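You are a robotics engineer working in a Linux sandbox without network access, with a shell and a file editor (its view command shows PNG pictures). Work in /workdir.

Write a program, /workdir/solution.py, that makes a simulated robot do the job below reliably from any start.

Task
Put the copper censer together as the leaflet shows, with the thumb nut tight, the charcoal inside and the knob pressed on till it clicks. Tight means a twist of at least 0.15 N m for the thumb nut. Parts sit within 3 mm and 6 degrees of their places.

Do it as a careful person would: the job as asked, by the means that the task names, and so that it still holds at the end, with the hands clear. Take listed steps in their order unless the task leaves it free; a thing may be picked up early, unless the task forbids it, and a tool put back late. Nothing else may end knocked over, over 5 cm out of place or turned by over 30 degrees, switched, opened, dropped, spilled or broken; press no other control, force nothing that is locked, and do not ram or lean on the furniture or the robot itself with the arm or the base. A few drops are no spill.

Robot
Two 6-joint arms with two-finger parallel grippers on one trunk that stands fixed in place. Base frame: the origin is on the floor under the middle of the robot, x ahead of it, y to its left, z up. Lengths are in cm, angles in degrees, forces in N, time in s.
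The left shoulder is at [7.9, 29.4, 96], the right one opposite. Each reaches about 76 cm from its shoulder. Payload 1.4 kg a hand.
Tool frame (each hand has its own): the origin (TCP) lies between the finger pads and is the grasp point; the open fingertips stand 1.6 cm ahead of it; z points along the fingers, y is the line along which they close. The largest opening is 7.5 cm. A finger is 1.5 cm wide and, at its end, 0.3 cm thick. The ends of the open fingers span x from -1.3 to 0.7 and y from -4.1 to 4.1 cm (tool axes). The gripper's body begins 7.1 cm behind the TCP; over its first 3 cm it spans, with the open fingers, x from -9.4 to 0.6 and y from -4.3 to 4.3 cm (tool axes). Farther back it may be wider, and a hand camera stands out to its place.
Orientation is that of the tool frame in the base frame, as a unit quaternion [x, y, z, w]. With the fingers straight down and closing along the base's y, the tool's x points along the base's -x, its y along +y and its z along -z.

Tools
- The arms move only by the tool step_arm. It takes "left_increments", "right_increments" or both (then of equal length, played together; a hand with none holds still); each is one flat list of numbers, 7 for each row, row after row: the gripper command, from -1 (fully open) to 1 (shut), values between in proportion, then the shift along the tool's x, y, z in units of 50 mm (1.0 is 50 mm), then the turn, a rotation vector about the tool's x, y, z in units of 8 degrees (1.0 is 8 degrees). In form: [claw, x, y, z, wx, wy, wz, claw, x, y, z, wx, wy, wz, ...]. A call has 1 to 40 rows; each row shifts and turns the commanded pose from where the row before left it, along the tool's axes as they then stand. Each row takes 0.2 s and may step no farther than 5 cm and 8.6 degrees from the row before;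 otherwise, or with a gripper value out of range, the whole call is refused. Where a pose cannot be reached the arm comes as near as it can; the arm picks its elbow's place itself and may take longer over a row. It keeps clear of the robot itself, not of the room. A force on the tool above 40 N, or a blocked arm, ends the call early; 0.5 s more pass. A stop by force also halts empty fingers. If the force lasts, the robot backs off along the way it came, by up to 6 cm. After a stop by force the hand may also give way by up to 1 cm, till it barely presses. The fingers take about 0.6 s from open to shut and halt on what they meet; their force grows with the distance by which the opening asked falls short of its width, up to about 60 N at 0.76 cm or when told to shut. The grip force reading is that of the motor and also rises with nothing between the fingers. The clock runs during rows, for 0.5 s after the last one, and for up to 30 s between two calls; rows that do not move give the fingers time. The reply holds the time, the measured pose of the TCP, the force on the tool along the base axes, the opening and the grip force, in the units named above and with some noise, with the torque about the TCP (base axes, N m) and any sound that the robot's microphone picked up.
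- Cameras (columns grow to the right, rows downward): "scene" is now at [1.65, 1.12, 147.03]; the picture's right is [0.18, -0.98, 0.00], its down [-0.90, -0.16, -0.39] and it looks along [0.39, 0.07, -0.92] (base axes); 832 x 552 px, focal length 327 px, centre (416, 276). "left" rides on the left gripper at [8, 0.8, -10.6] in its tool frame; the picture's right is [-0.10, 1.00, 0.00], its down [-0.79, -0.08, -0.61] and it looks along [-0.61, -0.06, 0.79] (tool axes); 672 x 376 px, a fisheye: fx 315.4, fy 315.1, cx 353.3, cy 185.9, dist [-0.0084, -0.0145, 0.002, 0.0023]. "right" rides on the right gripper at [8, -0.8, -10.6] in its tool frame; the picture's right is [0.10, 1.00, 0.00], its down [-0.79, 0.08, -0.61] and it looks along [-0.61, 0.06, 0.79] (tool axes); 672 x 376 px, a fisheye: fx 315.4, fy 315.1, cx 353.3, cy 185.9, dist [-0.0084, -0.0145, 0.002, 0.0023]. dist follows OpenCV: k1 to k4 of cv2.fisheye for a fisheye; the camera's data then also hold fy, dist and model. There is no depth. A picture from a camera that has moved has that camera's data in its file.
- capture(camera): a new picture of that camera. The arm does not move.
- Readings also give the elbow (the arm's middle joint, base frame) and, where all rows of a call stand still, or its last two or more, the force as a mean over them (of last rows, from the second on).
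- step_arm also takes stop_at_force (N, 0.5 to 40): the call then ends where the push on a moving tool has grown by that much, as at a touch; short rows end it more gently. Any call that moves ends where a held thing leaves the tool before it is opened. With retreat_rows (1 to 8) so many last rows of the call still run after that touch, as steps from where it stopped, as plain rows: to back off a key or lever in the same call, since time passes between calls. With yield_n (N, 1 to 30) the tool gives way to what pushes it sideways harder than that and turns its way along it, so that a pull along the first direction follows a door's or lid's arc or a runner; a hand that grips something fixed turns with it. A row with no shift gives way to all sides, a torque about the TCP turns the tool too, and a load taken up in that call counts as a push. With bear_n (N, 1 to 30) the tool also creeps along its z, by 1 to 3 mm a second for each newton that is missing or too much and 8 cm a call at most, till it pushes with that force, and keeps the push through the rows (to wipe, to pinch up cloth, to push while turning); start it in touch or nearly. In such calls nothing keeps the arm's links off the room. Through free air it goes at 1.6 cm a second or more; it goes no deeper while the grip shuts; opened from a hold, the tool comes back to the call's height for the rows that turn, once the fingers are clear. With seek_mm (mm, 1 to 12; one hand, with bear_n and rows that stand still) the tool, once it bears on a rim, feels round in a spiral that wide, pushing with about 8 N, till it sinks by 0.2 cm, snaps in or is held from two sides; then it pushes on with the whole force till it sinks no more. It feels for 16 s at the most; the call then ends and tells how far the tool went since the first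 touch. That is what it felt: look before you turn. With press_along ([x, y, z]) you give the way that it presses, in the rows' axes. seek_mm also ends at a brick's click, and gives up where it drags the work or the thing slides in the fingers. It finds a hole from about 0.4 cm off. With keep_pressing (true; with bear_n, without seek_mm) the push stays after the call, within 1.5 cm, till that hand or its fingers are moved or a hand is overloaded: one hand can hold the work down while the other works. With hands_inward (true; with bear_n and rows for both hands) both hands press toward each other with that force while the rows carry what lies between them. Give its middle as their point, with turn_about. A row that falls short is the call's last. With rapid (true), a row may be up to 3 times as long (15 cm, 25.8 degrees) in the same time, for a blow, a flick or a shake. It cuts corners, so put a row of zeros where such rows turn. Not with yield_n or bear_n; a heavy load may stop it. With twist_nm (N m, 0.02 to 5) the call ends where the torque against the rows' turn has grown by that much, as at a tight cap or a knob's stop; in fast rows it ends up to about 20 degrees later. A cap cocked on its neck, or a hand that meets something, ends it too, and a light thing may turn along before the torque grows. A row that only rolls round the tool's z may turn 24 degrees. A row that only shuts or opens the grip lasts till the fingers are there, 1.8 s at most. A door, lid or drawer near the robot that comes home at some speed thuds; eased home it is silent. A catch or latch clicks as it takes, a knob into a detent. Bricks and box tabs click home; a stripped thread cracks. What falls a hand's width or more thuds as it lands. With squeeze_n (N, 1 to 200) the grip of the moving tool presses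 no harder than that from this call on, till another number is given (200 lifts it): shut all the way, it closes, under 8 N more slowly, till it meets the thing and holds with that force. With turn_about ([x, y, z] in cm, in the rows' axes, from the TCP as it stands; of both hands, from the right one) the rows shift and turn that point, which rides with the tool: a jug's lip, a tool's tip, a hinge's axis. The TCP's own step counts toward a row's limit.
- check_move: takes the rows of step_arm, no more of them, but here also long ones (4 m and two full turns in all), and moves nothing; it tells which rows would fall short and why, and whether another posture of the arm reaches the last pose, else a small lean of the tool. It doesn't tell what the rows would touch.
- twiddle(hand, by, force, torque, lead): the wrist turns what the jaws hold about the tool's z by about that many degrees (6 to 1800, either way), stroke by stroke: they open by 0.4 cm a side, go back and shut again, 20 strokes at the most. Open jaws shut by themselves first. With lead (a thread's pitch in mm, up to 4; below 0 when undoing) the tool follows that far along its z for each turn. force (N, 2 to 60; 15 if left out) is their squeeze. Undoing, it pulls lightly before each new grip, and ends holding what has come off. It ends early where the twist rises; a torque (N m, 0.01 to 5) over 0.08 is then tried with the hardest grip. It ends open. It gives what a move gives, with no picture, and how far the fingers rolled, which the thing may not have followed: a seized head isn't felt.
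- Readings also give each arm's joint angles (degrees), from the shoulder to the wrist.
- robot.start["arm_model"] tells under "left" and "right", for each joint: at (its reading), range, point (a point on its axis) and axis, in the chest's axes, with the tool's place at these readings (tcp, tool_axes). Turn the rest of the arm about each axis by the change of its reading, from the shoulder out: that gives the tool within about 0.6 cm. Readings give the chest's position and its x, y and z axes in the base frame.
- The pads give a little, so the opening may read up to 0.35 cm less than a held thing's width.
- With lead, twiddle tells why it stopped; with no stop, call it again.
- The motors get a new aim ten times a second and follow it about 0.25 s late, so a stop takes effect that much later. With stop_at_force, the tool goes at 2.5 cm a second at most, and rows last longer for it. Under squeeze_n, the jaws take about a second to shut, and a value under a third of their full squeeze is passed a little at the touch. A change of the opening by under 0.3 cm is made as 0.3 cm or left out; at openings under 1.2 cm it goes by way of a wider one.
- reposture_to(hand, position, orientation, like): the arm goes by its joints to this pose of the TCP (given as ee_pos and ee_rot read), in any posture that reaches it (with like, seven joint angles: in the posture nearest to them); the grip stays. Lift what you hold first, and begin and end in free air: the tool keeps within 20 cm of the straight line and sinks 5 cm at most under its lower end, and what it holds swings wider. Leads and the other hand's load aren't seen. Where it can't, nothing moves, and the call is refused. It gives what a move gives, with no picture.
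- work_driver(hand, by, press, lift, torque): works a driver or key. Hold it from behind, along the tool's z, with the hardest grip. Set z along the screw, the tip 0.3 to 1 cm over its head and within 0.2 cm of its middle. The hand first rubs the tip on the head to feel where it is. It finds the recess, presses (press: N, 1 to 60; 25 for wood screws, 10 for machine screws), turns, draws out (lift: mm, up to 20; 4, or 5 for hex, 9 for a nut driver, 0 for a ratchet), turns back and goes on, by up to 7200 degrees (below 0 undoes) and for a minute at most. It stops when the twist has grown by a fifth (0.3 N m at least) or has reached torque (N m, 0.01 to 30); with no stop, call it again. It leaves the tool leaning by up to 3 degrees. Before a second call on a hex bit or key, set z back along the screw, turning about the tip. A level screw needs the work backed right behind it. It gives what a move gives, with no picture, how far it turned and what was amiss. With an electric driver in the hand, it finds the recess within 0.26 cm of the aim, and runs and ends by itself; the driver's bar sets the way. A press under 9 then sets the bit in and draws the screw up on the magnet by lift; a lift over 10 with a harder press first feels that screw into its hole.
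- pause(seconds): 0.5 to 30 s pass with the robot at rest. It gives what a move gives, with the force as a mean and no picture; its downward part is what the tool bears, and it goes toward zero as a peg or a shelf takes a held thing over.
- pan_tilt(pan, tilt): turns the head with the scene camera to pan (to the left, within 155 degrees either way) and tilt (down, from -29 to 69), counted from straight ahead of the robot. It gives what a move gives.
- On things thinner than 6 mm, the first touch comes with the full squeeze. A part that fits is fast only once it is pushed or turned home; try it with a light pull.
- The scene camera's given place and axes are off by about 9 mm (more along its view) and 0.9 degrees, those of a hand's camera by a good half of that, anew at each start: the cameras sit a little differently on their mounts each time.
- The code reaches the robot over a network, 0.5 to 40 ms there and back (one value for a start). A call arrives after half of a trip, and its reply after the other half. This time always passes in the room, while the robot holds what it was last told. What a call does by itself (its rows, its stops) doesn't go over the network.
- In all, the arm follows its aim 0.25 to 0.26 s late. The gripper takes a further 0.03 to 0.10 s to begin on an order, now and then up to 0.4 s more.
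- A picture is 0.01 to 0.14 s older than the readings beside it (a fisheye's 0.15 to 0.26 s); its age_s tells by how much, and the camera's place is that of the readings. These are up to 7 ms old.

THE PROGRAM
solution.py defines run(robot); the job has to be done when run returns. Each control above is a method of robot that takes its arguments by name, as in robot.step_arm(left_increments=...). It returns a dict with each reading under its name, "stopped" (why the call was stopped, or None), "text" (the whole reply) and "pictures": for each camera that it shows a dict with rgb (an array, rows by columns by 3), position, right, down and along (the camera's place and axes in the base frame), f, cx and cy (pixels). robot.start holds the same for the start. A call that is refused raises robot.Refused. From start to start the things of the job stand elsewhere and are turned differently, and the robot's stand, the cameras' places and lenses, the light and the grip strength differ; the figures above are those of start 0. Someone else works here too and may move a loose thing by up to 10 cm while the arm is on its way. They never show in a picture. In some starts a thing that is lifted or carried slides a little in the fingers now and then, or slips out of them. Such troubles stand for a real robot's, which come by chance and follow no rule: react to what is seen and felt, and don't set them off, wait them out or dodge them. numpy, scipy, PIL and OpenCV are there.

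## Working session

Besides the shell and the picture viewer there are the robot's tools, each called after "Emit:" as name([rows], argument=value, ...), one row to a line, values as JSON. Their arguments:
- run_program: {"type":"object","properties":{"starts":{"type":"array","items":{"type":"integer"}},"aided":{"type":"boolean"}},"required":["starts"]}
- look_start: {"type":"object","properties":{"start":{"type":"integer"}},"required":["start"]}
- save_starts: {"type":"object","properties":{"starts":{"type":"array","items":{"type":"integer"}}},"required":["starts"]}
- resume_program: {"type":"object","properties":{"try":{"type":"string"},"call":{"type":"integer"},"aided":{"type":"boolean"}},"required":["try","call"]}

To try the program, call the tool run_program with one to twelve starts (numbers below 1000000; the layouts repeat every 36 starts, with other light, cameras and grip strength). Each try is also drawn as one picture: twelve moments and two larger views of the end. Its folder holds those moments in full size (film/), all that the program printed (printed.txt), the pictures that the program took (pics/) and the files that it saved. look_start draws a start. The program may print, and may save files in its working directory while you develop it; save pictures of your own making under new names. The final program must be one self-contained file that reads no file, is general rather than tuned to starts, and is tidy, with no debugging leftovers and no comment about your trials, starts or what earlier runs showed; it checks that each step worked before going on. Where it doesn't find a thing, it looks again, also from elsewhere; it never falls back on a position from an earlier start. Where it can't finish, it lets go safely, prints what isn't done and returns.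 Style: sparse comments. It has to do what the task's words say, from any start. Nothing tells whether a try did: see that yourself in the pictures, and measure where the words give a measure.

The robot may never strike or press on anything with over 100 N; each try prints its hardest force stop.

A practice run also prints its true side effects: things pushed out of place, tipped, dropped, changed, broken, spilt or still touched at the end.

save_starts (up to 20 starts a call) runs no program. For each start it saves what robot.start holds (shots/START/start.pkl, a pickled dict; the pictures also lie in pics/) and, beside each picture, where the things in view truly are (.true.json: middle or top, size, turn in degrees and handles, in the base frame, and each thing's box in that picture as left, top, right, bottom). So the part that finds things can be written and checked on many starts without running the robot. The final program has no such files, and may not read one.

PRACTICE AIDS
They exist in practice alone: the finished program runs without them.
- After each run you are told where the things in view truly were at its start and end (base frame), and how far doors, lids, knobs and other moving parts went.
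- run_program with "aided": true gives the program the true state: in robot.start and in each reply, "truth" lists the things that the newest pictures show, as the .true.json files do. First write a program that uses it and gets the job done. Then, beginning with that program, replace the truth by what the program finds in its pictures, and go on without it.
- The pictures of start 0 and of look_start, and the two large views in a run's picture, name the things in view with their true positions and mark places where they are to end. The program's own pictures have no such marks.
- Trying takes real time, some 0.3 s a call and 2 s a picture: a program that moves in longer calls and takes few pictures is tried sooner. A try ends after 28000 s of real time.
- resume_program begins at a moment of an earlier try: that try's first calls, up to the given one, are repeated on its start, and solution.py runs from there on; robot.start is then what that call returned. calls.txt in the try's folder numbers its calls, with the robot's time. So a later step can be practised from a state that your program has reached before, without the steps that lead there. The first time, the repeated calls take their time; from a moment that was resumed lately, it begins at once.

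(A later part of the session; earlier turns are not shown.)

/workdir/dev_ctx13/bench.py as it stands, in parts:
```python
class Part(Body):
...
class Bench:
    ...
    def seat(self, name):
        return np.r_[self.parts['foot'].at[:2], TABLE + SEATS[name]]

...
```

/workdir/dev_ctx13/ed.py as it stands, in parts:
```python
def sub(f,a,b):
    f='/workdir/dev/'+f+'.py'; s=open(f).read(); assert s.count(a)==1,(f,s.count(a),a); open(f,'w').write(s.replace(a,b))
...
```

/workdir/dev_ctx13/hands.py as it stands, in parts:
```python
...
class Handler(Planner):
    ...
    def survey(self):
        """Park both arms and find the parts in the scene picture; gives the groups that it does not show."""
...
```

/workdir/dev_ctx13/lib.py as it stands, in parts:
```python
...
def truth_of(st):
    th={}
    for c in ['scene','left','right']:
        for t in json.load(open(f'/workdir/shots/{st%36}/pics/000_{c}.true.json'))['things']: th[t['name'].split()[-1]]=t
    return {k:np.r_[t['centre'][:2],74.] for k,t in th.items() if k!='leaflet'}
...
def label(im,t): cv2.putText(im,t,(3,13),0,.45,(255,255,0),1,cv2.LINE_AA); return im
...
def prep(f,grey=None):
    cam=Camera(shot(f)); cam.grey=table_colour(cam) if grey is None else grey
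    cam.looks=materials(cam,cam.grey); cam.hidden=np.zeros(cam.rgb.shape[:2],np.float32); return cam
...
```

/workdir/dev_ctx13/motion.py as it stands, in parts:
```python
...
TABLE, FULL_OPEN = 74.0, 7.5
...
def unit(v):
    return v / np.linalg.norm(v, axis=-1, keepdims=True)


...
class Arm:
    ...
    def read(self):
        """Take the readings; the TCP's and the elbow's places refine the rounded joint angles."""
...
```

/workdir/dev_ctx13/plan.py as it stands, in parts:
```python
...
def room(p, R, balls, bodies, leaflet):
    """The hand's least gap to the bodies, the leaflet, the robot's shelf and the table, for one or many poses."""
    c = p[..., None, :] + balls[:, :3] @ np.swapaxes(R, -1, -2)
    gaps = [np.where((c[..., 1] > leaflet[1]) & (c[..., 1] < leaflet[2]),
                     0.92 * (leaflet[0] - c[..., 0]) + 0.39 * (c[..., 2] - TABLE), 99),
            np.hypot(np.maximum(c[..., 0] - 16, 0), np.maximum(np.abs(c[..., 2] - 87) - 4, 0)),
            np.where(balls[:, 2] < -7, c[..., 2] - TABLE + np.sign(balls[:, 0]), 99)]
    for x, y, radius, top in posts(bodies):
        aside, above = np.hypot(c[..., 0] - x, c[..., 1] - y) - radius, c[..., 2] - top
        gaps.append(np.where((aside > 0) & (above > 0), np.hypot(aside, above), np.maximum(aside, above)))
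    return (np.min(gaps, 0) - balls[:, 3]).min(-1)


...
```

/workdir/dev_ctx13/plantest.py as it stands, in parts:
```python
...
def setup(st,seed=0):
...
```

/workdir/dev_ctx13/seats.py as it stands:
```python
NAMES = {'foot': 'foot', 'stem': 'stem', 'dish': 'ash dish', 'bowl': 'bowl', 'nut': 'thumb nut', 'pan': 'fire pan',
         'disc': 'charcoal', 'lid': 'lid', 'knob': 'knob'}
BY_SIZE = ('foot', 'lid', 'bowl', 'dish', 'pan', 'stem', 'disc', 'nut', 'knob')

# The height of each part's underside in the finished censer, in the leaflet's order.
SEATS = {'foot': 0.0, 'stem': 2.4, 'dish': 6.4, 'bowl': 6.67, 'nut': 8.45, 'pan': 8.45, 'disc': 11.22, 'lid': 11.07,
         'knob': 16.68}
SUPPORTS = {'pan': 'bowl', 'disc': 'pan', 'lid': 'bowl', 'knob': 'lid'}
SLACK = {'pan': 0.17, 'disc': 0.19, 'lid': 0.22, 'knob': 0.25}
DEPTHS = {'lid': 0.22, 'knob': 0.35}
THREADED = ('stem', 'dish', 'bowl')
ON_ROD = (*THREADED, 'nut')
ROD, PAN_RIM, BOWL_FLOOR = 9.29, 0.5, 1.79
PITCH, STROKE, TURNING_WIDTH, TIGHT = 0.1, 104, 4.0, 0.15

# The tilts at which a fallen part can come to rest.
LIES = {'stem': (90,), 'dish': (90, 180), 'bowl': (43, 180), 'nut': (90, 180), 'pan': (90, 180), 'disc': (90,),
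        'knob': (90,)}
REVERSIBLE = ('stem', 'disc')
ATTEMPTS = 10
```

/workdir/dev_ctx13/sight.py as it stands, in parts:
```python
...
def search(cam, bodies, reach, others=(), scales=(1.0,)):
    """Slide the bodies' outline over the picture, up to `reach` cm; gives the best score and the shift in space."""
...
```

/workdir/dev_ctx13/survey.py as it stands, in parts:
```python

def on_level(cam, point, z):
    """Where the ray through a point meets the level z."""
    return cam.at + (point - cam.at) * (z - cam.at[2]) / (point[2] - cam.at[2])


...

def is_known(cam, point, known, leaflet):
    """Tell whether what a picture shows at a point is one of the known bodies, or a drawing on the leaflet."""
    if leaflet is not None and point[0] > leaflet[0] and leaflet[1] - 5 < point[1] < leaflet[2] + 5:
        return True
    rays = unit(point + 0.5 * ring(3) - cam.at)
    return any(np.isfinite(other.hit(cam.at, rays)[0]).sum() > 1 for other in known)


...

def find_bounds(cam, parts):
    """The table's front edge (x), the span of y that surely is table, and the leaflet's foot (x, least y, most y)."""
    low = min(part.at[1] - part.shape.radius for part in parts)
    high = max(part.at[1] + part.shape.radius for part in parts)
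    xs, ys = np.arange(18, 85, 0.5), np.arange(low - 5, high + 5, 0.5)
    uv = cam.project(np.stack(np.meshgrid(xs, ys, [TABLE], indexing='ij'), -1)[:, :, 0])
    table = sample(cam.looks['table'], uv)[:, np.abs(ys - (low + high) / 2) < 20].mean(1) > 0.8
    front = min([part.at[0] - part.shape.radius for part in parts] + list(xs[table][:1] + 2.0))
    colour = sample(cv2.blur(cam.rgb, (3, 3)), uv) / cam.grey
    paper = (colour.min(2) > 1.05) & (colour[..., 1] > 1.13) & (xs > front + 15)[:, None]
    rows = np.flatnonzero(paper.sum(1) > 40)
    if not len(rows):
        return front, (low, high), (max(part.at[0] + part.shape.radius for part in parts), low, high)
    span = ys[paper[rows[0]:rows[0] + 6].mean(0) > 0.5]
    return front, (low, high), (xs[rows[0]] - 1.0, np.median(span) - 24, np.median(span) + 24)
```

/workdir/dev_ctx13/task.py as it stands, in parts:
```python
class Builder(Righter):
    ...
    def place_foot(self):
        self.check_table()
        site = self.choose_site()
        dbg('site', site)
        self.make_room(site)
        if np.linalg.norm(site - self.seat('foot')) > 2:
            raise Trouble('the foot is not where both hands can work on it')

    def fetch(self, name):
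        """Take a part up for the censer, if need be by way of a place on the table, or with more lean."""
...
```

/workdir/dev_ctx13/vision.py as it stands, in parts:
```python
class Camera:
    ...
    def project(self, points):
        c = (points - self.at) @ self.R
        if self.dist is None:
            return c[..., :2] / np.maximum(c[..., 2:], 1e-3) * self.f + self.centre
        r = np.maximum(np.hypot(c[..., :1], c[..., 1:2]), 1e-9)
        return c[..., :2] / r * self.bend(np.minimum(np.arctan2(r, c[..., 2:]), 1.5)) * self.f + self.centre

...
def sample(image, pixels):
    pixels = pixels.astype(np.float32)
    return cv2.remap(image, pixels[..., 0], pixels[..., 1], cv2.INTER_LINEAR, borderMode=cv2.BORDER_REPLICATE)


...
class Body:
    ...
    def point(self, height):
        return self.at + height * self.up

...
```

```bash
cd /workdir; cat dev/task.py; cat dev/main.py
```

```text
class Builder(Righter):
    """Puts the censer together."""

    def make_room(self, site):
        """Bring the foot to the site, and move each part that the censer would bar."""
        for _ in range(8):
            moves = self.clearing_moves(site)[1]
            if not moves:
                break
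            self.shift_part(*moves[0])
            if moves[0][0].name == 'foot':
                site = self.seat('foot')

    def place_foot(self):
        self.check_table()
        site = self.choose_site()
        dbg('site', site)
        self.make_room(site)
        if np.linalg.norm(site - self.seat('foot')) > 2:
            raise Trouble('the foot is not where both hands can work on it')

    def fetch(self, name):
        """Take a part up for the censer, if need be by way of a place on the table, or with more lean."""
        part, self.leeway = self.parts[name], 0
        self.check_table()
        self.make_room(self.seat('foot'))
        for _ in range(8):
            route = self.next_move(part, self.seat('foot'), self.others(part))
            if route and route.end[2] > TABLE + 1:
                part.route = route
                self.pick(part, route)
                return
            move = (part, route) if route else self.leeway and self.unblocking_move(part, self.seat('foot'))
            if move:
                self.shift_part(*move)
            else:
                self.leeway = min(self.leeway + 5, 12)
        raise Trouble(f'there is no way to bring the {NAMES[name]} to the censer')

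    def hover(self, arm, base, z, yaw):
        """Hold the part a little above the level z, over the axis of the part `base`."""
        top = max(part.top() for part in self.groups()[0])
        if np.linalg.norm((arm.held().at - base.at)[:2]) > 1.2 or arm.held().at[2] < z:
            self.travel(arm, *self.holding_pose(arm, np.r_[base.at[:2], max(z + 4.0, top + 2.0)], yaw))
            self.sight(arm, base)
        for _ in range(3):
            arm.go(*self.within_reach(arm, *self.holding_pose(arm, np.r_[base.at[:2], z + 1.5], yaw)), step=0.6)
            self.sight(arm, base)
            miss = arm.held().at - np.r_[base.at[:2], z + 1.5]
            dbg('   over', miss)
            if abs(miss[2]) < 0.7 and np.linalg.norm(miss[:2]) < 0.7:
                break

    def touch_down(self, arm, base, z, offset):
        arm.nudge(arm.hold.at, np.r_[base.at[:2] + offset, z], 0.06, 4)
        arm.dip(arm.hold.at, z - 0.7)

    def back_off(self, arm, base, z, yaw):
        arm.dip(arm.hold.at, z + 1.2)
        self.sight(arm, base)
        p, R = self.within_reach(arm, *self.holding_pose(arm, np.r_[base.at[:2], z + 1.5], yaw))
        if np.linalg.norm(turn_of(R @ arm.R.T)) > np.radians(3):
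            arm.go(p, R)
            self.sight(arm, base)

    def peck(self, arm, base, z, yaw, test):
        """Set the held part down at the level z, each time where it most likely goes in, till the test says so."""
        steps = np.arange(-20, 21) * 0.025
        grid = np.stack(np.meshgrid(steps, steps), -1)
        ways = attitude(arm.heading(base.at), 0)[:2, :2]
        odds = np.exp(-0.5 * ((grid @ ways / (0.2, 0.11)) ** 2).sum(-1))
        self.hover(arm, base, z, yaw)
        for _ in range(14):
            offset = grid.reshape(-1, 2)[cv2.GaussianBlur(odds, (0, 0), 3).argmax()]
            self.touch_down(arm, base, z, offset)
            tried = (arm.held().at - base.at)[:2]
            dbg('   peck', offset @ ways, '->', tried @ ways, round(arm.held().at[2] - z, 2))
            if test(arm, base, z):
                return
            odds *= 1 - 0.85 * np.exp(-(np.linalg.norm(grid - tried, axis=-1) / 0.13) ** 4)
            self.back_off(arm, base, z, yaw)
        raise Trouble(f'the {NAMES[arm.load.name]} does not go on')

    def miss(self, arm, base, z):
        """Look how far the held part is from the level z on the axis of `base`: sideways and upward."""
        self.sight(arm, base)
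        miss = arm.held().at - np.r_[base.at[:2], z]
        dbg('   MISS', miss, tell(arm.load.name, base.name))
        return np.linalg.norm(miss[:2]), miss[2]

    def sunk(self, arm, base, z):
        """Tell whether the held part has gone in below the level z; a stir helps it off a chamfer."""
        depth = DEPTHS.get(arm.load.name, 0.4)
        if arm.held().at[2] > z - 0.4:
            arm.stir(1.0, 1.8)
            dbg('   stirred', arm.held().at - np.r_[base.at[:2], z])
        if arm.held().at[2] > z - depth:
            return False
        aside, above = self.miss(arm, base, z)
        return above < -depth and aside < (0.6 if above < -0.4 else 0.25)

    def caught(self, arm, base, z):
        """Turn the nut on the rod's tip; a light pull then tells whether the thread has taken it."""
        arm.stir(1.0, 1.8)
        arm.follow(arm.orbit(arm.held().at, STROKE, arm.p, arm.R, -0.15), False)
        return self.held_back(arm)

    def held_back(self, arm):
        level = arm.held().at[2]
        arm.dip(arm.hold.at, level + 1.0)
        dbg('   pull', level - TABLE - ROD, arm.held().at[2] - level)
        return arm.held().at[2] < level + 0.55

    def offset_seen(self, arm, part):
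        """How far a part on the censer is from its place and how much it tilts; None where the picture is unclear."""
        self.sight(arm, self.parts['foot'], part if part.shape.mark else None)
        part.at = self.seat(part.name)
        if part.shape.mark:
            contrast, seen = find_mark(arm.view, part, 1.0)
            dbg('   mark', contrast, seen.at - part.at)
            if part.name == 'disc':
                contrast, seen = max((contrast, seen), find_propped(arm.view, self.parts['pan']), key=lambda f: f[0])
            clear = contrast > part.shape.mark.contrast
        else:
            seen, share = fit_body(arm.view, part, self.others(part), 0.3, 4, (10, 6, 4, 3, 2, 2))
            dbg('   share', share, seen.at - part.at)
            clear = share > 0.35
        return (seen.middle() - part.middle(), seen.tilt()) if clear else None

    def sits(self, arm, part, slack=0.0):
        """Look at a part on the censer, if need be also from lower down, and tell whether it is in its place."""
        part.at, views = self.seat(part.name), []
        for again in (False, True):
            if again:
                p = np.r_[part.at[:2], max(part.top() + 4.5, arm.p[2])] + 3 * attitude(arm.yaw(), 0)[:, 0]
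                arm.go(*self.within_reach(arm, p, attitude(arm.yaw(), max(arm.route.lean + 5, 28))))
            view = self.offset_seen(arm, part)
            dbg('   SITS', part.name, view, tell(part.name, 'bowl' if SEATS[part.name] > 8 else 'foot'))
            if view:
                views.append(view)
                shift, tilt = (np.mean(v, 0) for v in zip(*views))
                miss = max(np.linalg.norm(shift), np.linalg.norm((part.at + shift - self.support(part).at)[:2]))
                if part.name in THREADED or miss < SLACK[part.name] + slack and tilt < 4.5:
                    part.at = part.at + shift * bool(part.shape.mark)
                    return True
        if not views:
            part.fitted, part.lost = False, True
            raise Trouble(f'the {NAMES[part.name]} is not on the censer')
        part.at = part.at + shift
        return False

    def support(self, part):
        return self.parts[SUPPORTS.get(part.name, 'foot')]

    def release(self, arm):
        part = arm.load
        self.leave(part)
        self.let_go(arm, GRIPS[part.name].release)
        self.withdraw(arm, part)

    def resume(self, part):
        """Fetch a part; or, if it is on the censer already, bring the empty hand back over it."""
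        if not part.fitted:
            self.fetch(part.name)
            return part.route
        route, arm = part.route, part.route.arm
        arm.claw, arm.route = 1 - 2 * GRIPS[part.name].opening / FULL_OPEN, route
        p, R = grasp_pose(part.name, part.at, route.end_yaw, route.lean, route.side)
        self.travel(arm, np.r_[p[:2], max(other.top() for other in self.groups()[0]) + 3.5], R)
        return route

    def fit(self, name, insert):
        """Fetch a part, put it on and let go; it is gripped anew for as long as it does not sit right."""
        part = self.parts[name]
        route = self.resume(part)
        for attempt in range(5):
            meant = None
            if route.arm.load:
                insert(route.arm, route.end_yaw)
                meant = route.arm.held().at - self.seat(name)
                self.release(route.arm)
            if name == 'disc' and not self.sits(route.arm, self.parts['pan'], 0.05):
                self.fit('pan', insert)
                route, meant = self.resume(part), None
            if self.sits(route.arm, part, 0.015 * attempt):
                return
            if meant is not None:
                part.stray = np.clip(0.6 * (part.at - self.seat(name) - meant)[:2], -0.2, 0.2)
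            self.pick(part, route._replace(yaw=route.end_yaw))
        raise Trouble(f'the {NAMES[name]} does not sit right')

    def thread(self, arm, yaw):
        name, foot = arm.load.name, self.parts['foot']
        self.peck(arm, foot, TABLE + ROD, yaw, self.sunk)
        arm.grip(0, GRIPS[name].squeeze / 4)
        self.lower(arm, self.seat(name), yaw)
        self.miss(arm, foot, TABLE + SEATS[name])

    def set_in(self, arm, yaw):
        """Bring the pan or the charcoal to just over its seat, with the fingertips clear of the pan's rim."""
        part, bowl = arm.load, self.parts['bowl']
        z, offset, force = TABLE + SEATS[part.name], np.zeros(3), 2.5
        self.hover(arm, bowl, z, yaw)
        for attempt in range(12):
            goal = (self.support(part).at - bowl.at)[:2] / 2 - part.stray
            gap = max(0.25, PAN_RIM + 0.45 - arm.spot(TIP)[2] + arm.held().at[2])
            arm.nudge(arm.hold.at, np.r_[bowl.at[:2] + goal, z + gap] + offset, 0.05, 4)
            arm.dip(arm.hold.at, z + gap + offset[2], force)
            self.sight(arm, bowl)
            miss = arm.held().middle()[:2] - bowl.at[:2] - goal
            above, clear = arm.held().at[2] - z - gap, arm.spot(TIP)[2] - z - PAN_RIM
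            dbg('   SET', offset, '->', miss, 'gap', round(gap, 2), round(above, 2), tell(part.name, 'bowl'), 'clear', round(clear, 2))
            if clear > 0.2 and above < 0.35 and np.linalg.norm(miss) < 0.1 + 0.012 * attempt:
                return
            offset = np.clip(offset - np.r_[0.4 * miss, 0.6 * above], (-0.3, -0.3, 0), (0.3, 0.3, 0.5))
            force = min(force + 1.5 * (above > 0.45), 7)
            if above < 0.7:
                arm.dip(arm.hold.at, z + 1.2 + offset[2])
        raise Trouble(f'the {NAMES[part.name]} does not come to the middle')

    def cover(self, arm, yaw):
        self.peck(arm, self.parts['bowl'], self.parts['bowl'].top(), yaw, self.sunk)

    def clicked(self):
        return 'snap' in self.link.heard or 'click' in self.link.heard

    def press_home(self, arm):
        """Press the held knob ever harder till it clicks."""
        for force in (10, 16, 16, 22):
            if not self.clicked():
                arm.press(arm.hold.at, force)
                dbg('   press', force, arm.held().at - self.seat('knob'))
            if not self.clicked() and force == 16:
                arm.stir(0.6, 1.2)
        arm.press(arm.hold.at, 10)
        arm.press(arm.hold.at, 1)

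    def fit_knob(self):
        """Put the knob on the lid's peg and press; till it clicks, it is gripped anew, which sets it straight."""
        knob, lid = self.parts['knob'], self.parts['lid']
        if knob.fitted and self.clicked():
            return
        route, self.link.heard = self.resume(knob), ''
        arm = route.arm
        if arm.load:
            self.peck(arm, lid, lid.top(), route.end_yaw, self.sunk)
        for _ in range(4):
            if not arm.load:
                self.sits(arm, knob)
                self.grasp(knob, route._replace(yaw=route.end_yaw))
            self.press_home(arm)
            self.release(arm)
            if self.clicked():
                dbg('KNOB', tell('knob', 'lid'))
                return
        raise Trouble('the knob does not click')

    def fit_nut(self):
        nut = self.parts['nut']
        if not nut.fitted:
            self.fetch('nut')
            self.peck(nut.route.arm, self.parts['foot'], TABLE + ROD, nut.route.end_yaw, self.caught)
            self.let_go(nut.route.arm, GRIPS['nut'].release)
            self.leave(nut)
        self.tighten()

    def stroke(self, arm, angle, force, look):
        """Roll back, grip the nut and turn it by `angle`, pressing down with `force`; gives the twist at the end."""
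        nut, grip = self.parts['nut'], GRIPS['nut']
        pose = grasp_pose('nut', nut.at - UP * 0.1, arm.yaw(), grip.lean, 0)
        arm.follow(arm.orbit(nut.at, STROKE - angle, *pose))
        if look:
            self.sight(arm, nut)
        arm.place(PAD, nut.at + UP * (grip.height - 0.1), 0.25, 0.25)
        dbg('   pad', arm.spot(PAD) - nut.at)
        arm.grip(0, grip.squeeze, 5)
        if arm.width < 1.0:
            nut.fitted, nut.lost = False, True
        if abs(arm.width - grip.width) > 0.3:
            raise Trouble('the fingers missed the thumb nut')
        if force:
            arm.press(PAD, force)
        begun = arm.roll()
        arm.follow(arm.orbit(nut.at, STROKE, arm.p, arm.R, -0.12, 4 if force else 8), False, force)
        twist = self.link.state[arm.name + '_ft_torque'][2]
        nut.at[2] = max(nut.at[2] - PITCH * (arm.roll() - begun) / 360, TABLE + SEATS['nut'])
        dbg('   stroke', force, round(arm.roll() - begun), 'twist', twist, 'lag', (arm.aim - arm.q - arm.sag)[5].round(2), tell('nut', 'foot') if look else '')
        arm.press(PAD, 0)
        arm.grip(TURNING_WIDTH, rows=3)
        return twist

    def holds_twist(self, arm, idle):
        """The foot would spin before the nut is tight, so these short strokes press it onto the table."""
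        good = 0
        for force in (12, 12, 18, 18):
            twist = self.stroke(arm, 55, force, True) - idle
            good += twist > TIGHT + 0.08
            if good == 2 or twist < 0.08:
                break
        return good == 2

    def tighten(self):
        nut, lean = self.parts['nut'], GRIPS['nut'].lean
        far = {arm: np.linalg.norm(nut.at[:2] - arm.base) for arm in self.arms}
        arm = min(self.arms, key=lambda arm: np.linalg.norm(arm.p - nut.at))
        if np.linalg.norm(arm.p - nut.at) < 4 and far[arm] > max(45, min(far.values()) + 1.5):
            self.withdraw(arm, nut)
        if np.linalg.norm(arm.p - nut.at) > 3:
            arm = min(far, key=far.get)
            arm.claw = 1 - 2 * TURNING_WIDTH / FULL_OPEN
            self.travel(arm, *grasp_pose('nut', nut.at + UP * 4, arm.heading(nut.at), lean, 0))
            self.sight(arm, nut)
            arm.go(*grasp_pose('nut', nut.at, arm.heading(nut.at), lean, 0), step=0.7)
        for stroke in range(22):
            near = nut.at[2] < TABLE + SEATS['nut'] + 0.2
            twist = self.stroke(arm, 2 * STROKE, 0, near or stroke % 2 == 0)
            idle = np.median(self.twists or [0.08])
            if not near:
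                self.twists.append(twist)
            if (twist > idle + 0.06 or nut.at[2] == TABLE + SEATS['nut']) and self.holds_twist(arm, idle):
                nut.at = self.seat('nut')
                self.withdraw(arm, nut)
                dbg('TIGHT', tell('nut', 'foot'))
                return
        raise Trouble('the thumb nut does not get tight')

    def engaged(self, arm):
        """Tell whether the held part is on the rod or has clicked, so that it must not be carried off."""
        name, (*aside, above) = arm.load.name, arm.held().at - self.seat('foot')
        if np.hypot(*aside) > 1:
            return False
        if name == 'nut':
            return above < ROD + 0.3 and self.held_back(arm)
        return self.clicked() if name == 'knob' else name in THREADED and above < ROD - 0.5

    def free_hands(self):
        for arm in self.arms:
            if not arm.load:
                arm.press(PAD, 0)
                arm.grip(np.clip(arm.width + 1.2, 2.5, FULL_OPEN), rows=4)
            elif self.engaged(arm):
                self.release(arm)

    def is_due(self, part):
        """Tell whether a lost part was on its way to the censer."""
        return part.lost and bool(part.route) and not self.parts['foot'].lost

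    def recover(self):
        """Free the hands, look for everything anew and stand up what has fallen.

        A part that was lost on its way to the censer, and that the table does not show, is looked for there."""
        self.free_hands()
        for part in self.presumed:
            part.fitted, part.lost = False, part.lost or part.fitted
        groups = self.survey()
        missing = self.seek([group for group in groups if not (self.is_due(group[0]) and self.retries % 2)])
        for part in filter(self.is_due, [group[0] for group in groups]):
            self.presume(part)
            if part.name in ON_ROD:
                part.at[2], part.fitted, part.fallen = TABLE + (SEATS[part.name] + ROD) / 2, False, True
        for arm in self.arms:
            if arm.load:
                arm.load.fallen = arm.load.name in LIES
                self.put_aside(arm)
        for part in self.standing():
            if part.fallen:
                self.set_upright(part)
        require([part for part in missing if part.lost])

    def persist(self, step, *arguments):
        self.presumed = []
        for self.retries in range(ATTEMPTS):
            try:
                if self.retries:
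                    self.recover()
                return step(*arguments)
            except SETBACKS as trouble:
                dbg('RETRY', trouble)
                if self.retries == ATTEMPTS - 1:
                    raise
                print(f'Looking again: {trouble}.')

    def set_down(self, arm):
        """Put the held part on a free place; failing that, lower it where it is till it rests, and open."""
        try:
            if arm.load:
                self.put_aside(arm)
        except SETBACKS:
            if arm.load:
                arm.dip(PAD, TABLE)
                self.let_go(arm, 0.6)

    def stand_back(self, finished):
        """End with empty hands, clear of everything."""
        moves = [] if finished else [(self.free_hands,)]
        moves += [(self.set_down, arm) for arm in self.arms] + [(self.park, arm) for arm in self.arms]
        for move, *arguments in moves:
            try:
                move(*arguments)
            except SETBACKS as trouble:
                print(f'While standing back: {trouble}.')

    def steps(self):
        return [('find the parts', self.get_bearings),
                ('stand the foot within reach', self.place_foot),
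                ('put the stem on the rod', self.fit, 'stem', self.thread),
                ('put the ash dish on the rod', self.fit, 'dish', self.thread),
                ('put the bowl on the rod', self.fit, 'bowl', self.thread),
                ('screw the thumb nut on tight', self.fit_nut),
                ('stand the fire pan in the bowl', self.fit, 'pan', self.set_in),
                ('lay the charcoal on the pan', self.fit, 'disc', self.set_in),
                ('put the lid on', self.fit, 'lid', self.cover),
                ('press the knob on', self.fit_knob)]


def run(robot):
    builder = Builder(robot)
    left = builder.steps()
    try:
        while left:
            dbg('STEP', left[0][0], round(time.process_time()))
            builder.persist(*left[0][1:])
            left.pop(0)
    except SETBACKS as trouble:
        dbg('TROUBLE', trouble)
        print(f'Stopped: {trouble}.')
    builder.stand_back(finished=not left)
    print('Not done: ' + '; '.join(step[0] for step in left) + '.' if left else 'The censer is put together.')
    dbg('DONE', round(time.process_time()))
    savelog()
```

```bash
cd /workdir; cat > dev/t63.py <<'EOF'
exec(open('/workdir/dev/lib.py').read())
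L={}
for st in range(36):
    for c in ['scene','left','right']:
        for t in json.load(open(f'/workdir/shots/{st}/pics/000_{c}.true.json'))['things']:
            if t['name']=='leaflet': L[st]=t
print(list(L.values())[0], len(L))
def middle(cam,x,y):
    ys,hs=y+np.arange(-26,26.1,0.25),np.arange(2,7,0.5)[:,None]
    sheet=np.stack(np.broadcast_arrays(x+0.42*hs,ys,TABLE+hs),-1)
    light=np.median(sample(cam.looks['light'],cam.project(sheet)),0)
    rise=np.clip(light[4:]-light[:-4],-0.15,0.15)
    n=int(42/0.25)
    sc=rise[:-n]-rise[n:]
    sc=cv2.GaussianBlur(sc[None],(0,0),1.5)[0]
    k=sc.argmax(); rest=sc[np.abs(np.arange(len(sc))-k)>8].max()
    return ys[k+2]+21,sc[k],rest
rows=[];ims=[]
for d in sorted(glob.glob('/workdir/runs/04[04567]_*')+glob.glob('/workdir/runs/05[012]_*')):
    st=int(d.split('start')[1])%36
    f=sorted(f for f in glob.glob(d+'/pics/*_scene.png') if '/000_' not in f)[0]
    cam=prep(f); T=truth_of(st); parts=[Part(n,a) for n,a in T.items()]
    sh=[search(cam,[p],3.0) for p in parts]
    sh=np.median([on_level(cam,p.middle()+s,p.middle()[2])-p.middle() for p,(sc,s) in zip(parts,sh) if sc and sc>.6],0)
    cam.at=cam.at-sh
    b=find_bounds(cam,parts)[2]; m,sc,rest=middle(cam,b[0]+1,(b[1]+b[2])/2)
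    t=L[st]['centre'] if st in L else [np.nan]*3
    rows.append([st,b[0]-t[0],(b[1]+b[2])/2-t[1],m-t[1],m-(b[1]+b[2])/2,sc,rest,m])
    pickle.dump((f,sh,b,t),open(f'/tmp/lf_{len(rows)}.pkl','wb'))
r=np.array(rows); print(len(r)); 
for k in (1,2,3,4,5,6): v=r[:,k][np.isfinite(r[:,k])]; print(k,len(v),np.percentile(v,[0,5,50,95,100]))
print('spread by layout',max(np.ptp(r[r[:,0]==s,7]) for s in set(r[:,0])))
print(np.c_[np.arange(len(r))+1,r][(np.abs(r[:,3])>1)])
EOF
time python3 dev/t63.py
```

```text
{'name': 'leaflet', 'centre': [74.5, 7.3, 87.3], 'size': [42.0, 19.3, 26.5], 'yaw': -91.0, 'tilt': 0, 'foot_top_z': [74.0, 100.5], 'box': [482, 246, 643, 413]} 14
96
1 36 [-10.5  -10.17  -9.65  -9.2   -8.7 ]
2 36 [-1.79 -0.43  0.61  2.54  3.61]
3 36 [-0.64 -0.5  -0.02  0.54  0.68]
4 96 [-4.5  -3.75 -0.25  3.31  4.5 ]
5 96 [0.01 0.16 0.25 0.27 0.29]
6 96 [-0.03 -0.01  0.01  0.11  0.16]
spread by layout 8.25
[]
real	0m9.780s
user	0m9.046s
sys	0m0.235s
```

View /workdir/runs/052_start364/pics/233_scene.png

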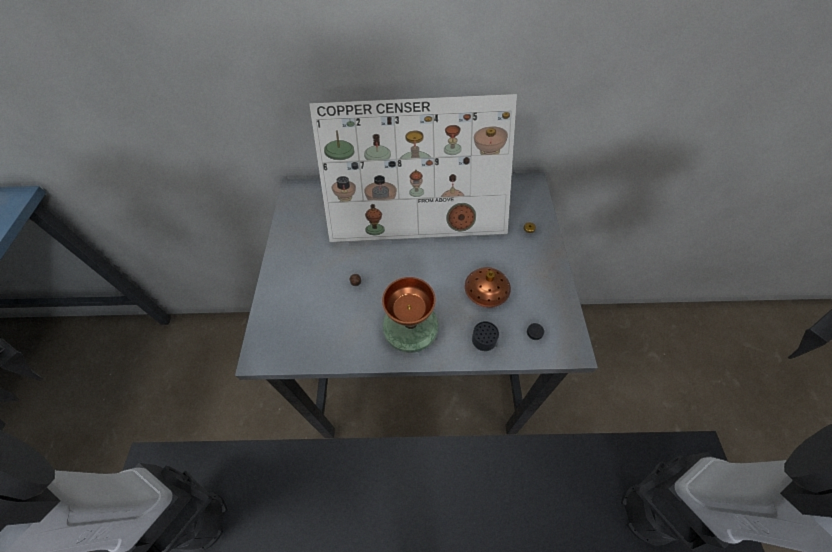

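```bash
cd /workdir; cat >> dev/t63.py <<'EOF'
for s in set(r[:,0]):
    v=r[r[:,0]==s]
    if np.ptp(v[:,7])>1.2 or v[:,5].min()<0.15: print(np.c_[np.flatnonzero(r[:,0]==s)+1,v])
EOF
python3 dev/t63.py | tail -40
```

```text
{'name': 'leaflet', 'centre': [74.5, 7.3, 87.3], 'size': [42.0, 19.3, 26.5], 'yaw': -91.0, 'tilt': 0, 'foot_top_z': [74.0, 100.5], 'box': [482, 246, 643, 413]} 14
96
1 36 [-10.5  -10.17  -9.65  -9.2   -8.7 ]
2 36 [-1.79 -0.43  0.61  2.54  3.61]
3 36 [-0.64 -0.5  -0.02  0.54  0.68]
4 96 [-4.5  -3.75 -0.25  3.31  4.5 ]
5 96 [0.01 0.16 0.25 0.27 0.29]
6 96 [-0.03 -0.01  0.01  0.11  0.16]
spread by layout 8.25
[]
[[ 4.   11.     nan   nan   nan  2.5   0.27  0.02  3.23]
 [64.   11.     nan   nan   nan -1.25  0.01 -0.   -4.27]]
[[ 9.   16.     nan   nan   nan  2.75  0.18  0.02 -4.09]
 [41.   16.     nan   nan   nan  3.25  0.18  0.14 -2.84]
 [69.   16.     nan   nan   nan -4.25  0.18  0.13 -5.09]]
[[ 14.    21.      nan    nan    nan  -3.     0.22   0.02 -11.64]
 [ 46.    21.      nan    nan    nan  -0.5    0.26   0.   -12.14]
 [ 74.    21.      nan    nan    nan  -2.     0.21   0.01 -12.89]]
[[21.   28.     nan   nan   nan  0.5   0.27  0.    6.76]
 [53.   28.     nan   nan   nan -1.75  0.01 -0.01 -0.99]
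 [81.   28.     nan   nan   nan -0.25  0.15  0.08  7.26]]
```

```bash
cd /workdir; sed -i 's/np.arange(-26,26.1,0.25)/np.arange(-30,30.1,0.25)/' dev/t63.py; python3 dev/t63.py | tail -32
```

```text
{'name': 'leaflet', 'centre': [74.5, 7.3, 87.3], 'size': [42.0, 19.3, 26.5], 'yaw': -91.0, 'tilt': 0, 'foot_top_z': [74.0, 100.5], 'box': [482, 246, 643, 413]} 14
96
1 36 [-10.5  -10.17  -9.65  -9.2   -8.7 ]
2 36 [-1.79 -0.43  0.61  2.54  3.61]
3 36 [-0.64 -0.5  -0.02  0.54  0.68]
4 96 [-6.5  -3.75 -0.25  3.56  6.  ]
5 96 [0.15 0.17 0.25 0.27 0.28]
6 96 [0.   0.01 0.02 0.16 0.26]
spread by layout 13.0
[]
[[ 9.   16.     nan   nan   nan  2.75  0.18  0.13 -4.09]
 [41.   16.     nan   nan   nan  3.25  0.18  0.14 -2.84]
 [69.   16.     nan   nan   nan -2.5   0.17  0.03 -3.34]]
[[ 14.    21.      nan    nan    nan  -3.     0.22   0.17 -11.64]
 [ 46.    21.      nan    nan    nan  -0.5    0.26   0.01 -12.14]
 [ 74.    21.      nan    nan    nan  -2.     0.21   0.01 -12.89]]
[[21.   28.     nan   nan   nan  0.5   0.27  0.01  6.76]
 [53.   28.     nan   nan   nan -6.5   0.28  0.26 -5.74]
 [81.   28.     nan   nan   nan -0.25  0.15  0.08  7.26]]
```

```bash
cd /workdir; cat > dev/t64.py <<'EOF'
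exec(open('/workdir/dev/lib.py').read())
ims=[]
for k in (53,64,41,81,14,74,9,21):
    f,sh,b,t=pickle.load(open(f'/tmp/lf_{k}.pkl','rb'))
    cam=prep(f); cam.at=cam.at-sh
    ys,hs=np.arange(50,-50,-0.2),np.arange(14,-6,-0.2)[:,None]
    S=np.stack(np.broadcast_arrays(b[0]+1+0.42*hs,ys,TABLE+hs),-1)
    im=np.clip(sample(cam.rgb,cam.project(S)),0,255).astype(np.uint8)
    col=sample(cv2.blur(cam.rgb,(3,3)),cam.project(S))/cam.grey
    paper=(col.min(2)>1.05)&(col[...,1]>1.13)
    im2=np.repeat(paper[...,None]*np.uint8(255),3,2)
    ims+= [label(im.copy(),str(k)),im2]
sheet(ims,2)
EOF
python3 dev/t64.py
```

```text
(no output)
```

View /workdir/pics/m1.png

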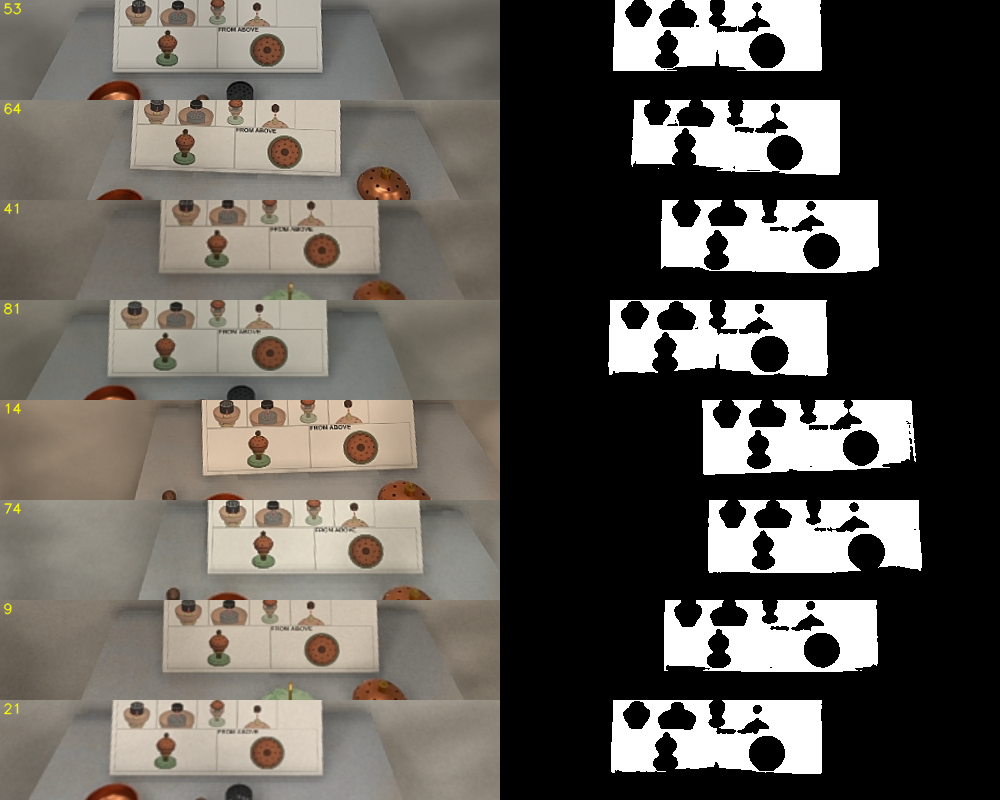

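```bash
cd /workdir; grep -n "def sample" -A12 dev/vision.py; grep -n "TABLE *=\|TABLE," dev/motion.py dev/shapes.py dev/seats.py dev/vision.py | head -5; cat dev/ed.py; cp -r dev dev_ctx14; python3 - <<'EOF'
exec(open('/workdir/dev/ed.py').read())
sub('survey','''def is_known(cam, point, known, leaflet):
    """Tell whether what a picture shows at a point is one of the known bodies, or a drawing on the leaflet."""
    if leaflet is not None and point[0] > leaflet[0] and leaflet[1] - 5 < point[1] < leaflet[2] + 5:
        return True
''','''def before_leaflet(points, leaflet):
    """How far points lie in front of the leaflet's plane."""
    return (points - [leaflet[0], 0, TABLE]) @ unit(np.array([-1, 0, LEAFLET_SLOPE]))


def is_known(cam, point, known, leaflet):
    """Tell whether what a picture shows at a point is one of the known bodies, or a drawing on the leaflet."""
    if leaflet is not None:
        near, far = before_leaflet(np.array([cam.at, point]), leaflet)
        if far < -0.5 and leaflet[1] < cam.at[1] + (point[1] - cam.at[1]) * near / (near - far) < leaflet[2]:
            return True
''')
sub('survey','''    colour = sample(cv2.blur(cam.rgb, (3, 3)), uv) / cam.grey
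    paper = (colour.min(2) > 1.05) & (colour[..., 1] > 1.13) & (xs > front + 15)[:, None]
    rows = np.flatnonzero(paper.sum(1) > 40)
    if not len(rows):
        return front, (low, high), (max(part.at[0] + part.shape.radius for part in parts), low, high)
    span = ys[paper[rows[0]:rows[0] + 6].mean(0) > 0.5]
    return front, (low, high), (xs[rows[0]] - 1.0, np.median(span) - 24, np.median(span) + 24)
''','''    rows = xs[(is_paper(cam, uv).sum(1) > 40) & (xs > front + 15)]
    if not len(rows):
        return front, (low, high), (max(part.at[0] + part.shape.radius for part in parts), low, high)
    ys, heights = np.arange(-50, 50, 0.5), np.arange(2, 12, 0.5)[:, None]
    sheet = np.stack(np.broadcast_arrays(rows[0] + LEAFLET_SLOPE * heights, ys, TABLE + heights), -1)
    cover = np.convolve(is_paper(cam, cam.project(sheet)).mean(0), np.ones(2 * LEAFLET_WIDTH + 1), 'same')
    middle, half = ys[cover > cover.max() - 0.5].mean(), LEAFLET_WIDTH / 2 + 1
    return front, (low, high), (rows[0] - 1.0, middle - half, middle + half)
''')
sub('survey','''def find_bounds(cam, parts):''','''def is_paper(cam, uv):
    colour = sample(cv2.blur(cam.rgb, (3, 3)), uv) / cam.grey
    return (colour.min(-1) > 1.05) & (colour[..., 1] > 1.13)


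def find_bounds(cam, parts):''')
s=open('/workdir/dev/survey.py').read()
open('/workdir/dev/survey.py','w').write(s.replace('\n\ndef on_level(','\n\nLEAFLET_WIDTH, LEAFLET_SLOPE = 42, 0.42\n\n\ndef on_level(',1))
sub('plan','''    gaps = [np.where((c[..., 1] > leaflet[1]) & (c[..., 1] < leaflet[2]),
                     0.92 * (leaflet[0] - c[..., 0]) + 0.39 * (c[..., 2] - TABLE), 99),
''','''    gaps = [np.max([before_leaflet(c, leaflet), leaflet[1] - c[..., 1], c[..., 1] - leaflet[2]], 0),
''')
EOF
cat > dev/t65.py <<'EOF'
exec(open('/workdir/dev/lib.py').read())
rows=[]
for k in range(1,97):
    f,sh,b0,t=pickle.load(open(f'/tmp/lf_{k}.pkl','rb'))
    st=int(f.split('start')[1].split('/')[0])%36
    cam=prep(f); cam.at=cam.at-sh; parts=[Part(n,a) for n,a in truth_of(st).items()]
    b=find_bounds(cam,parts)[2]; m=(b[1]+b[2])/2
    rows.append([st,b[0]-b0[0],m-t[1],m])
r=np.array(rows)
for k in (1,2): v=r[:,k][np.isfinite(r[:,k])]; print(k,len(v),np.percentile(v,[0,5,50,95,100]))
print('spread',sorted(round(np.ptp(r[r[:,0]==s,3]),2) for s in set(r[:,0])))
EOF
python3 dev/t65.py; python3 dev/t60.py
```

```text
42:def sample(image, pixels):
43-    pixels = pixels.astype(np.float32)
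44-    return cv2.remap(image, pixels[..., 0], pixels[..., 1], cv2.INTER_LINEAR, borderMode=cv2.BORDER_REPLICATE)
45-
46-
47-class Shape:
48-    """A solid of revolution. Each piece is a material with its profile (r, z), run with the solid on the left."""
49-
50-    def __init__(self, *pieces, creases=(), solid=True, mark=None):
51-        a, b, stuff, joined = [], [], [], []
52-        for material, profile in pieces:
53-            profile = np.array(profile, float).reshape(-1, 2)
54-            a += list(profile[:-1])
dev/motion.py:7:TABLE, FULL_OPEN = 74.0, 7.5
def sub(f,a,b):
    f='/workdir/dev/'+f+'.py'; s=open(f).read(); assert s.count(a)==1,(f,s.count(a),a); open(f,'w').write(s.replace(a,b))
def between(f,a,b,new):
    f='/workdir/dev/'+f+'.py'; s=open(f).read(); assert s.count(a)==1,(f,a); i=s.index(a); j=s.index(b,i+1) if b else len(s); open(f,'w').write(s[:i]+new+s[j:])
1 96 [0. 0. 0. 0. 0.]
2 36 [-0.7  -0.55  0.    0.75  0.75]
spread [np.float64(0.0), np.float64(0.0), np.float64(0.0), np.float64(0.25), np.float64(0.25), np.float64(0.25), np.float64(0.25), np.float64(0.25), np.float64(0.25), np.float64(0.25), np.float64(0.25), np.float64(0.25), np.float64(0.25), np.float64(0.25), np.float64(0.5), np.float64(0.5), np.float64(0.5), np.float64(0.5), np.float64(0.5), np.float64(0.5), np.float64(0.5), np.float64(0.5), np.float64(0.5), np.float64(0.5), np.float64(0.5), np.float64(0.75), np.float64(0.75), np.float64(0.75), np.float64(0.75), np.float64(0.75), np.float64(0.75), np.float64(0.75), np.float64(1.0), np.float64(1.25), np.float64(1.25), np.float64(1.25)]
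bounds (np.float64(31.5), (np.float64(-31.07), np.float64(35.84)), (np.float64(62.0), np.float64(-22.0), np.float64(22.0)))
233_scene True (np.float64(0.8922269344329834), array([ 64.58, -26.83,  74.  ]))
233_scene False (np.float64(0.8922269344329834), array([ 64.58, -26.83,  74.  ]))
235_scene True (np.float64(0.9099255204200745), array([ 64.46, -27.1 ,  74.  ]))
235_scene False (np.float64(0.9099255204200745), array([ 64.46, -27.1 ,  74.  ]))
```

```bash
cd /workdir; cat dev/t52.py | head -40; cat dev/plantest.py
```

```text
exec(open('/workdir/dev/lib.py').read())
for _f in ('hands','right','task'): exec(compile(open(f'/workdir/dev/{_f}.py').read(), _f+'.py', 'exec'))
import re
TRUTH={}
class FakeRobot:
    def __init__(s,st): s.start=pickle.load(open(f'/workdir/shots/{st%36}/start.pkl','rb'))
def state(run,n,name):
    B=Builder(FakeRobot(int(run.split('start')[1])))
    l=[l for l in replay(run) if l['n']==n][0]; cam,P,_=load_look(l)
    B.parts=P
    for k,p in P.items(): p.fitted=k=='foot' or (k!=name and p.at[2]>75 and np.linalg.norm((p.at-P['foot'].at)[:2])<1)
    b=[x for x in open(f'/workdir/runs/{run}/dbg.txt') if ' bounds ' in x][0]
    v=[float(x) for x in re.findall(r'-?\d+\.\d+',b.replace('float64',''))]
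    B.bounds=(v[0],v[1:3],v[3:6]); return B,cam,P[name],l
if __name__=='__main__':
  for run,n,name,at,tilt,head in (('047_start312',266,'nut',[45.73,4.41,84.22],156,-175),('047_start317',367,'nut',[42.63,-3.91,83.82],89,-41),('047_start319',168,'dish',[51.16,13.5,79.75],105,-11),('047_start319',168,'dish',[50.0,13.7,79.45],76,168)):
    B,cam,part,l=state(run,n,name); part.at=np.array(at); part.up=tipping(head,tilt)@UP; part.fallen=True
    g=B.turning_grasps(part,B.others(part))
    print(run,len(g),'foot',B.parts['foot'].at,'mid',part.middle())
    ok=[(round(c),lean,yaw,t,[a.name for a in B.arms if a.reaches(*taking_pose(part,yaw,lean,side),4.0)]) for c,lean,side,yaw,t in sorted(g)]
    print([o for o in ok if o[-1]][:8], len([o for o in ok if o[-1]])); print(ok[:10]); print(B.turning_route(part))
exec(open('/workdir/dev/lib.py').read())
for _f in ('hands','right','task'): exec(compile(open(f'/workdir/dev/{_f}.py').read(), _f+'.py', 'exec'))
import time
from multiprocessing import Pool
class FakeRobot:
    def __init__(s,st): s.start=pickle.load(open(f'/workdir/shots/{st}/start.pkl','rb'))
class Sim(Builder):
    def pick(self,p,r):
        f=lambda y,at: f"/{y-r.arm.heading(at):.0f}" if abs(y-r.arm.heading(at))>1 else ''
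        self.out.append(f"{p.name}:{r.arm.name[0]}{r.lean}{f(r.yaw,p.at)}"+('' if r.end[2]>TABLE+1 else '>')+('!'*(self.leeway//5)))
        p.at=r.end+np.r_[self.rng.normal(0,.2,2),0]*(r.end[2]<TABLE+1)*self.noisy
    def put_down(self,*a): pass
def setup(st,seed=0):
    B=Sim(FakeRobot(st)); T=truth_of(st); B.rng=rng=np.random.default_rng(seed*100+st); B.out=[]; B.noisy=k=seed>0
    g=np.r_[rng.normal(0,.7,2),0]*k
    B.parts={n:Part(n,T[n]+g+np.r_[rng.normal(0,.2,2),0]*k) for n in T}
    for a in B.arms: a.twist=np.radians(rng.normal(0,2,3))*k; a.shift=rng.normal(0,.4,3)*k
    fr=min(p.at[0]-p.shape.radius for p in B.parts.values()); lf=None
    for c in ['scene','left','right']:
        for x in json.load(open(f'/workdir/shots/{st}/pics/000_{c}.true.json'))['things']:
            if x['name']=='leaflet': lf=x['centre']
    leaf=(lf[0]-10.6,lf[1]-24,lf[1]+24) if lf else (max(max(p.at[0]+p.shape.radius for p in B.parts.values())+3,fr+28),-25,25)
    B.bounds=(fr-1,(min(p.at[1]-p.shape.radius for p in B.parts.values()),max(p.at[1]+p.shape.radius for p in B.parts.values())),leaf)
    return B,fr,lf
def one(job):
    st,seed=job; t=time.time(); B,fr,lf=setup(st,seed); rng=B.rng
    try:
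        B.place_foot(); site=B.seat('foot'); B.out.insert(0,f"{site[:2].round()} e{site[0]-B.bounds[0]:.0f} d{min(np.linalg.norm(site[:2]-a.base) for a in B.arms):.0f}")
        moved=rng.choice(list(SEATS)[1:]) if seed>1 else None
        for n in list(SEATS)[1:]:
            p=B.parts[n]
            if n==moved:
                for _ in range(100):
                    at=p.at+np.r_[unit(rng.normal(0,1,2))*rng.uniform(4,10),0]
                    if at[0]>fr+p.shape.radius and at[0]+p.shape.radius+2<B.bounds[2][0] and min(np.linalg.norm(at[:2]-a.base) for a in B.arms)<63 and all(np.linalg.norm((o.at-at)[:2])>o.shape.radius+p.shape.radius+1.5 for o in B.others(p)): p.at=at; B.out.append(f'(moved to {at[:2].round()})'); break
            B.fetch(n); p.fitted=True; p.at=B.seat(n)
            if n=='nut' and seed:
                d=np.r_[rng.normal(0,1,2),0]
                for q in B.groups()[0]: q.at=q.at+d
    except Trouble as e: B.out.append('FAIL '+str(e))
    return f"{st}.{seed} "+' '.join(B.out)+f' {time.time()-t:.0f}s'
if __name__=='__main__':
    seeds=[int(a) for a in sys.argv[1].split(',')]
    for r in Pool(2).imap(one,[(st,s) for s in seeds for st in [int(a) for a in sys.argv[2:]] or range(36)]): print(r,flush=True)
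```

```bash
cd /workdir; cat > dev/t66.py <<'EOF'
src=open('/workdir/dev/plantest.py').read().split("if __name__")[0]; exec(src)
for at in ([64.6,-26.8],[64,-25],[60,-15],[59,0],[66,-30],[64.6,26.8],[61,22]):
    B,fr,lf=setup(364%36); B.bounds=(31.5,(-31.07,35.84),(62.,-22.,22.))
    B.place_foot()
    for n in ('stem','dish','bowl'): p=B.parts[n]; p.fitted=True; p.at=B.seat(n)
    B.out=[]; B.parts['nut'].at=np.r_[at,74.]; t=time.time()
    try: B.fetch('nut')
    except Trouble as e: B.out.append('FAIL '+str(e))
    print(at,B.seat('foot'),B.out,round(time.time()-t))
EOF
python3 dev/t66.py; sed -i 's/lf\[1\]-24,lf\[1\]+24/lf[1]-22,lf[1]+22/; s/,-25,25)/,-22,22)/' dev/plantest.py; time python3 dev/plantest.py 1,2 | grep -c . ; python3 dev/plantest.py 2,3 | grep "FAIL\|!"
```

```text
[64.6, -26.8] [39.59  1.52 74.  ] ['nut:r30/40>', 'nut:r10'] 2
[64, -25] [39.59  1.52 74.  ] ['nut:r30/40>', 'nut:r10'] 2
[60, -15] [39.59  1.52 74.  ] ['nut:r30/25>', 'nut:r10'] 1
[59, 0] [39.59  1.52 74.  ] ['nut:l34/-12>', 'nut:l10'] 1
[66, -30] [39.59  1.52 74.  ] ['nut:r30>', 'nut:r10'] 0
[64.6, 26.8] [39.59  1.52 74.  ] ['nut:l30/-40>', 'nut:l10'] 3
[61, 22] [39.59  1.52 74.  ] ['nut:l26>', 'nut:l10'] 0
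Still running in the background as job /tmp/bash_jobs.1000/8b0b5477de7f (pid 18113).
```

```bash
cd /workdir; cat /tmp/bash_jobs.1000/8b0b5477de7f/stdout | tail -12; cat /tmp/bash_jobs.1000/8b0b5477de7f/stderr | tail; ps aux | grep plantest | head
```

```text
[64.6, -26.8] [39.59  1.52 74.  ] ['nut:r30/40>', 'nut:r10'] 2
[64, -25] [39.59  1.52 74.  ] ['nut:r30/40>', 'nut:r10'] 2
[60, -15] [39.59  1.52 74.  ] ['nut:r30/25>', 'nut:r10'] 1
[59, 0] [39.59  1.52 74.  ] ['nut:l34/-12>', 'nut:l10'] 1
[66, -30] [39.59  1.52 74.  ] ['nut:r30>', 'nut:r10'] 0
[64.6, 26.8] [39.59  1.52 74.  ] ['nut:l30/-40>', 'nut:l10'] 3
[61, 22] [39.59  1.52 74.  ] ['nut:l26>', 'nut:l10'] 0
agent    18151  0.0  0.0   4320  2656 ?        S    17:46   0:00 grep plantest
```

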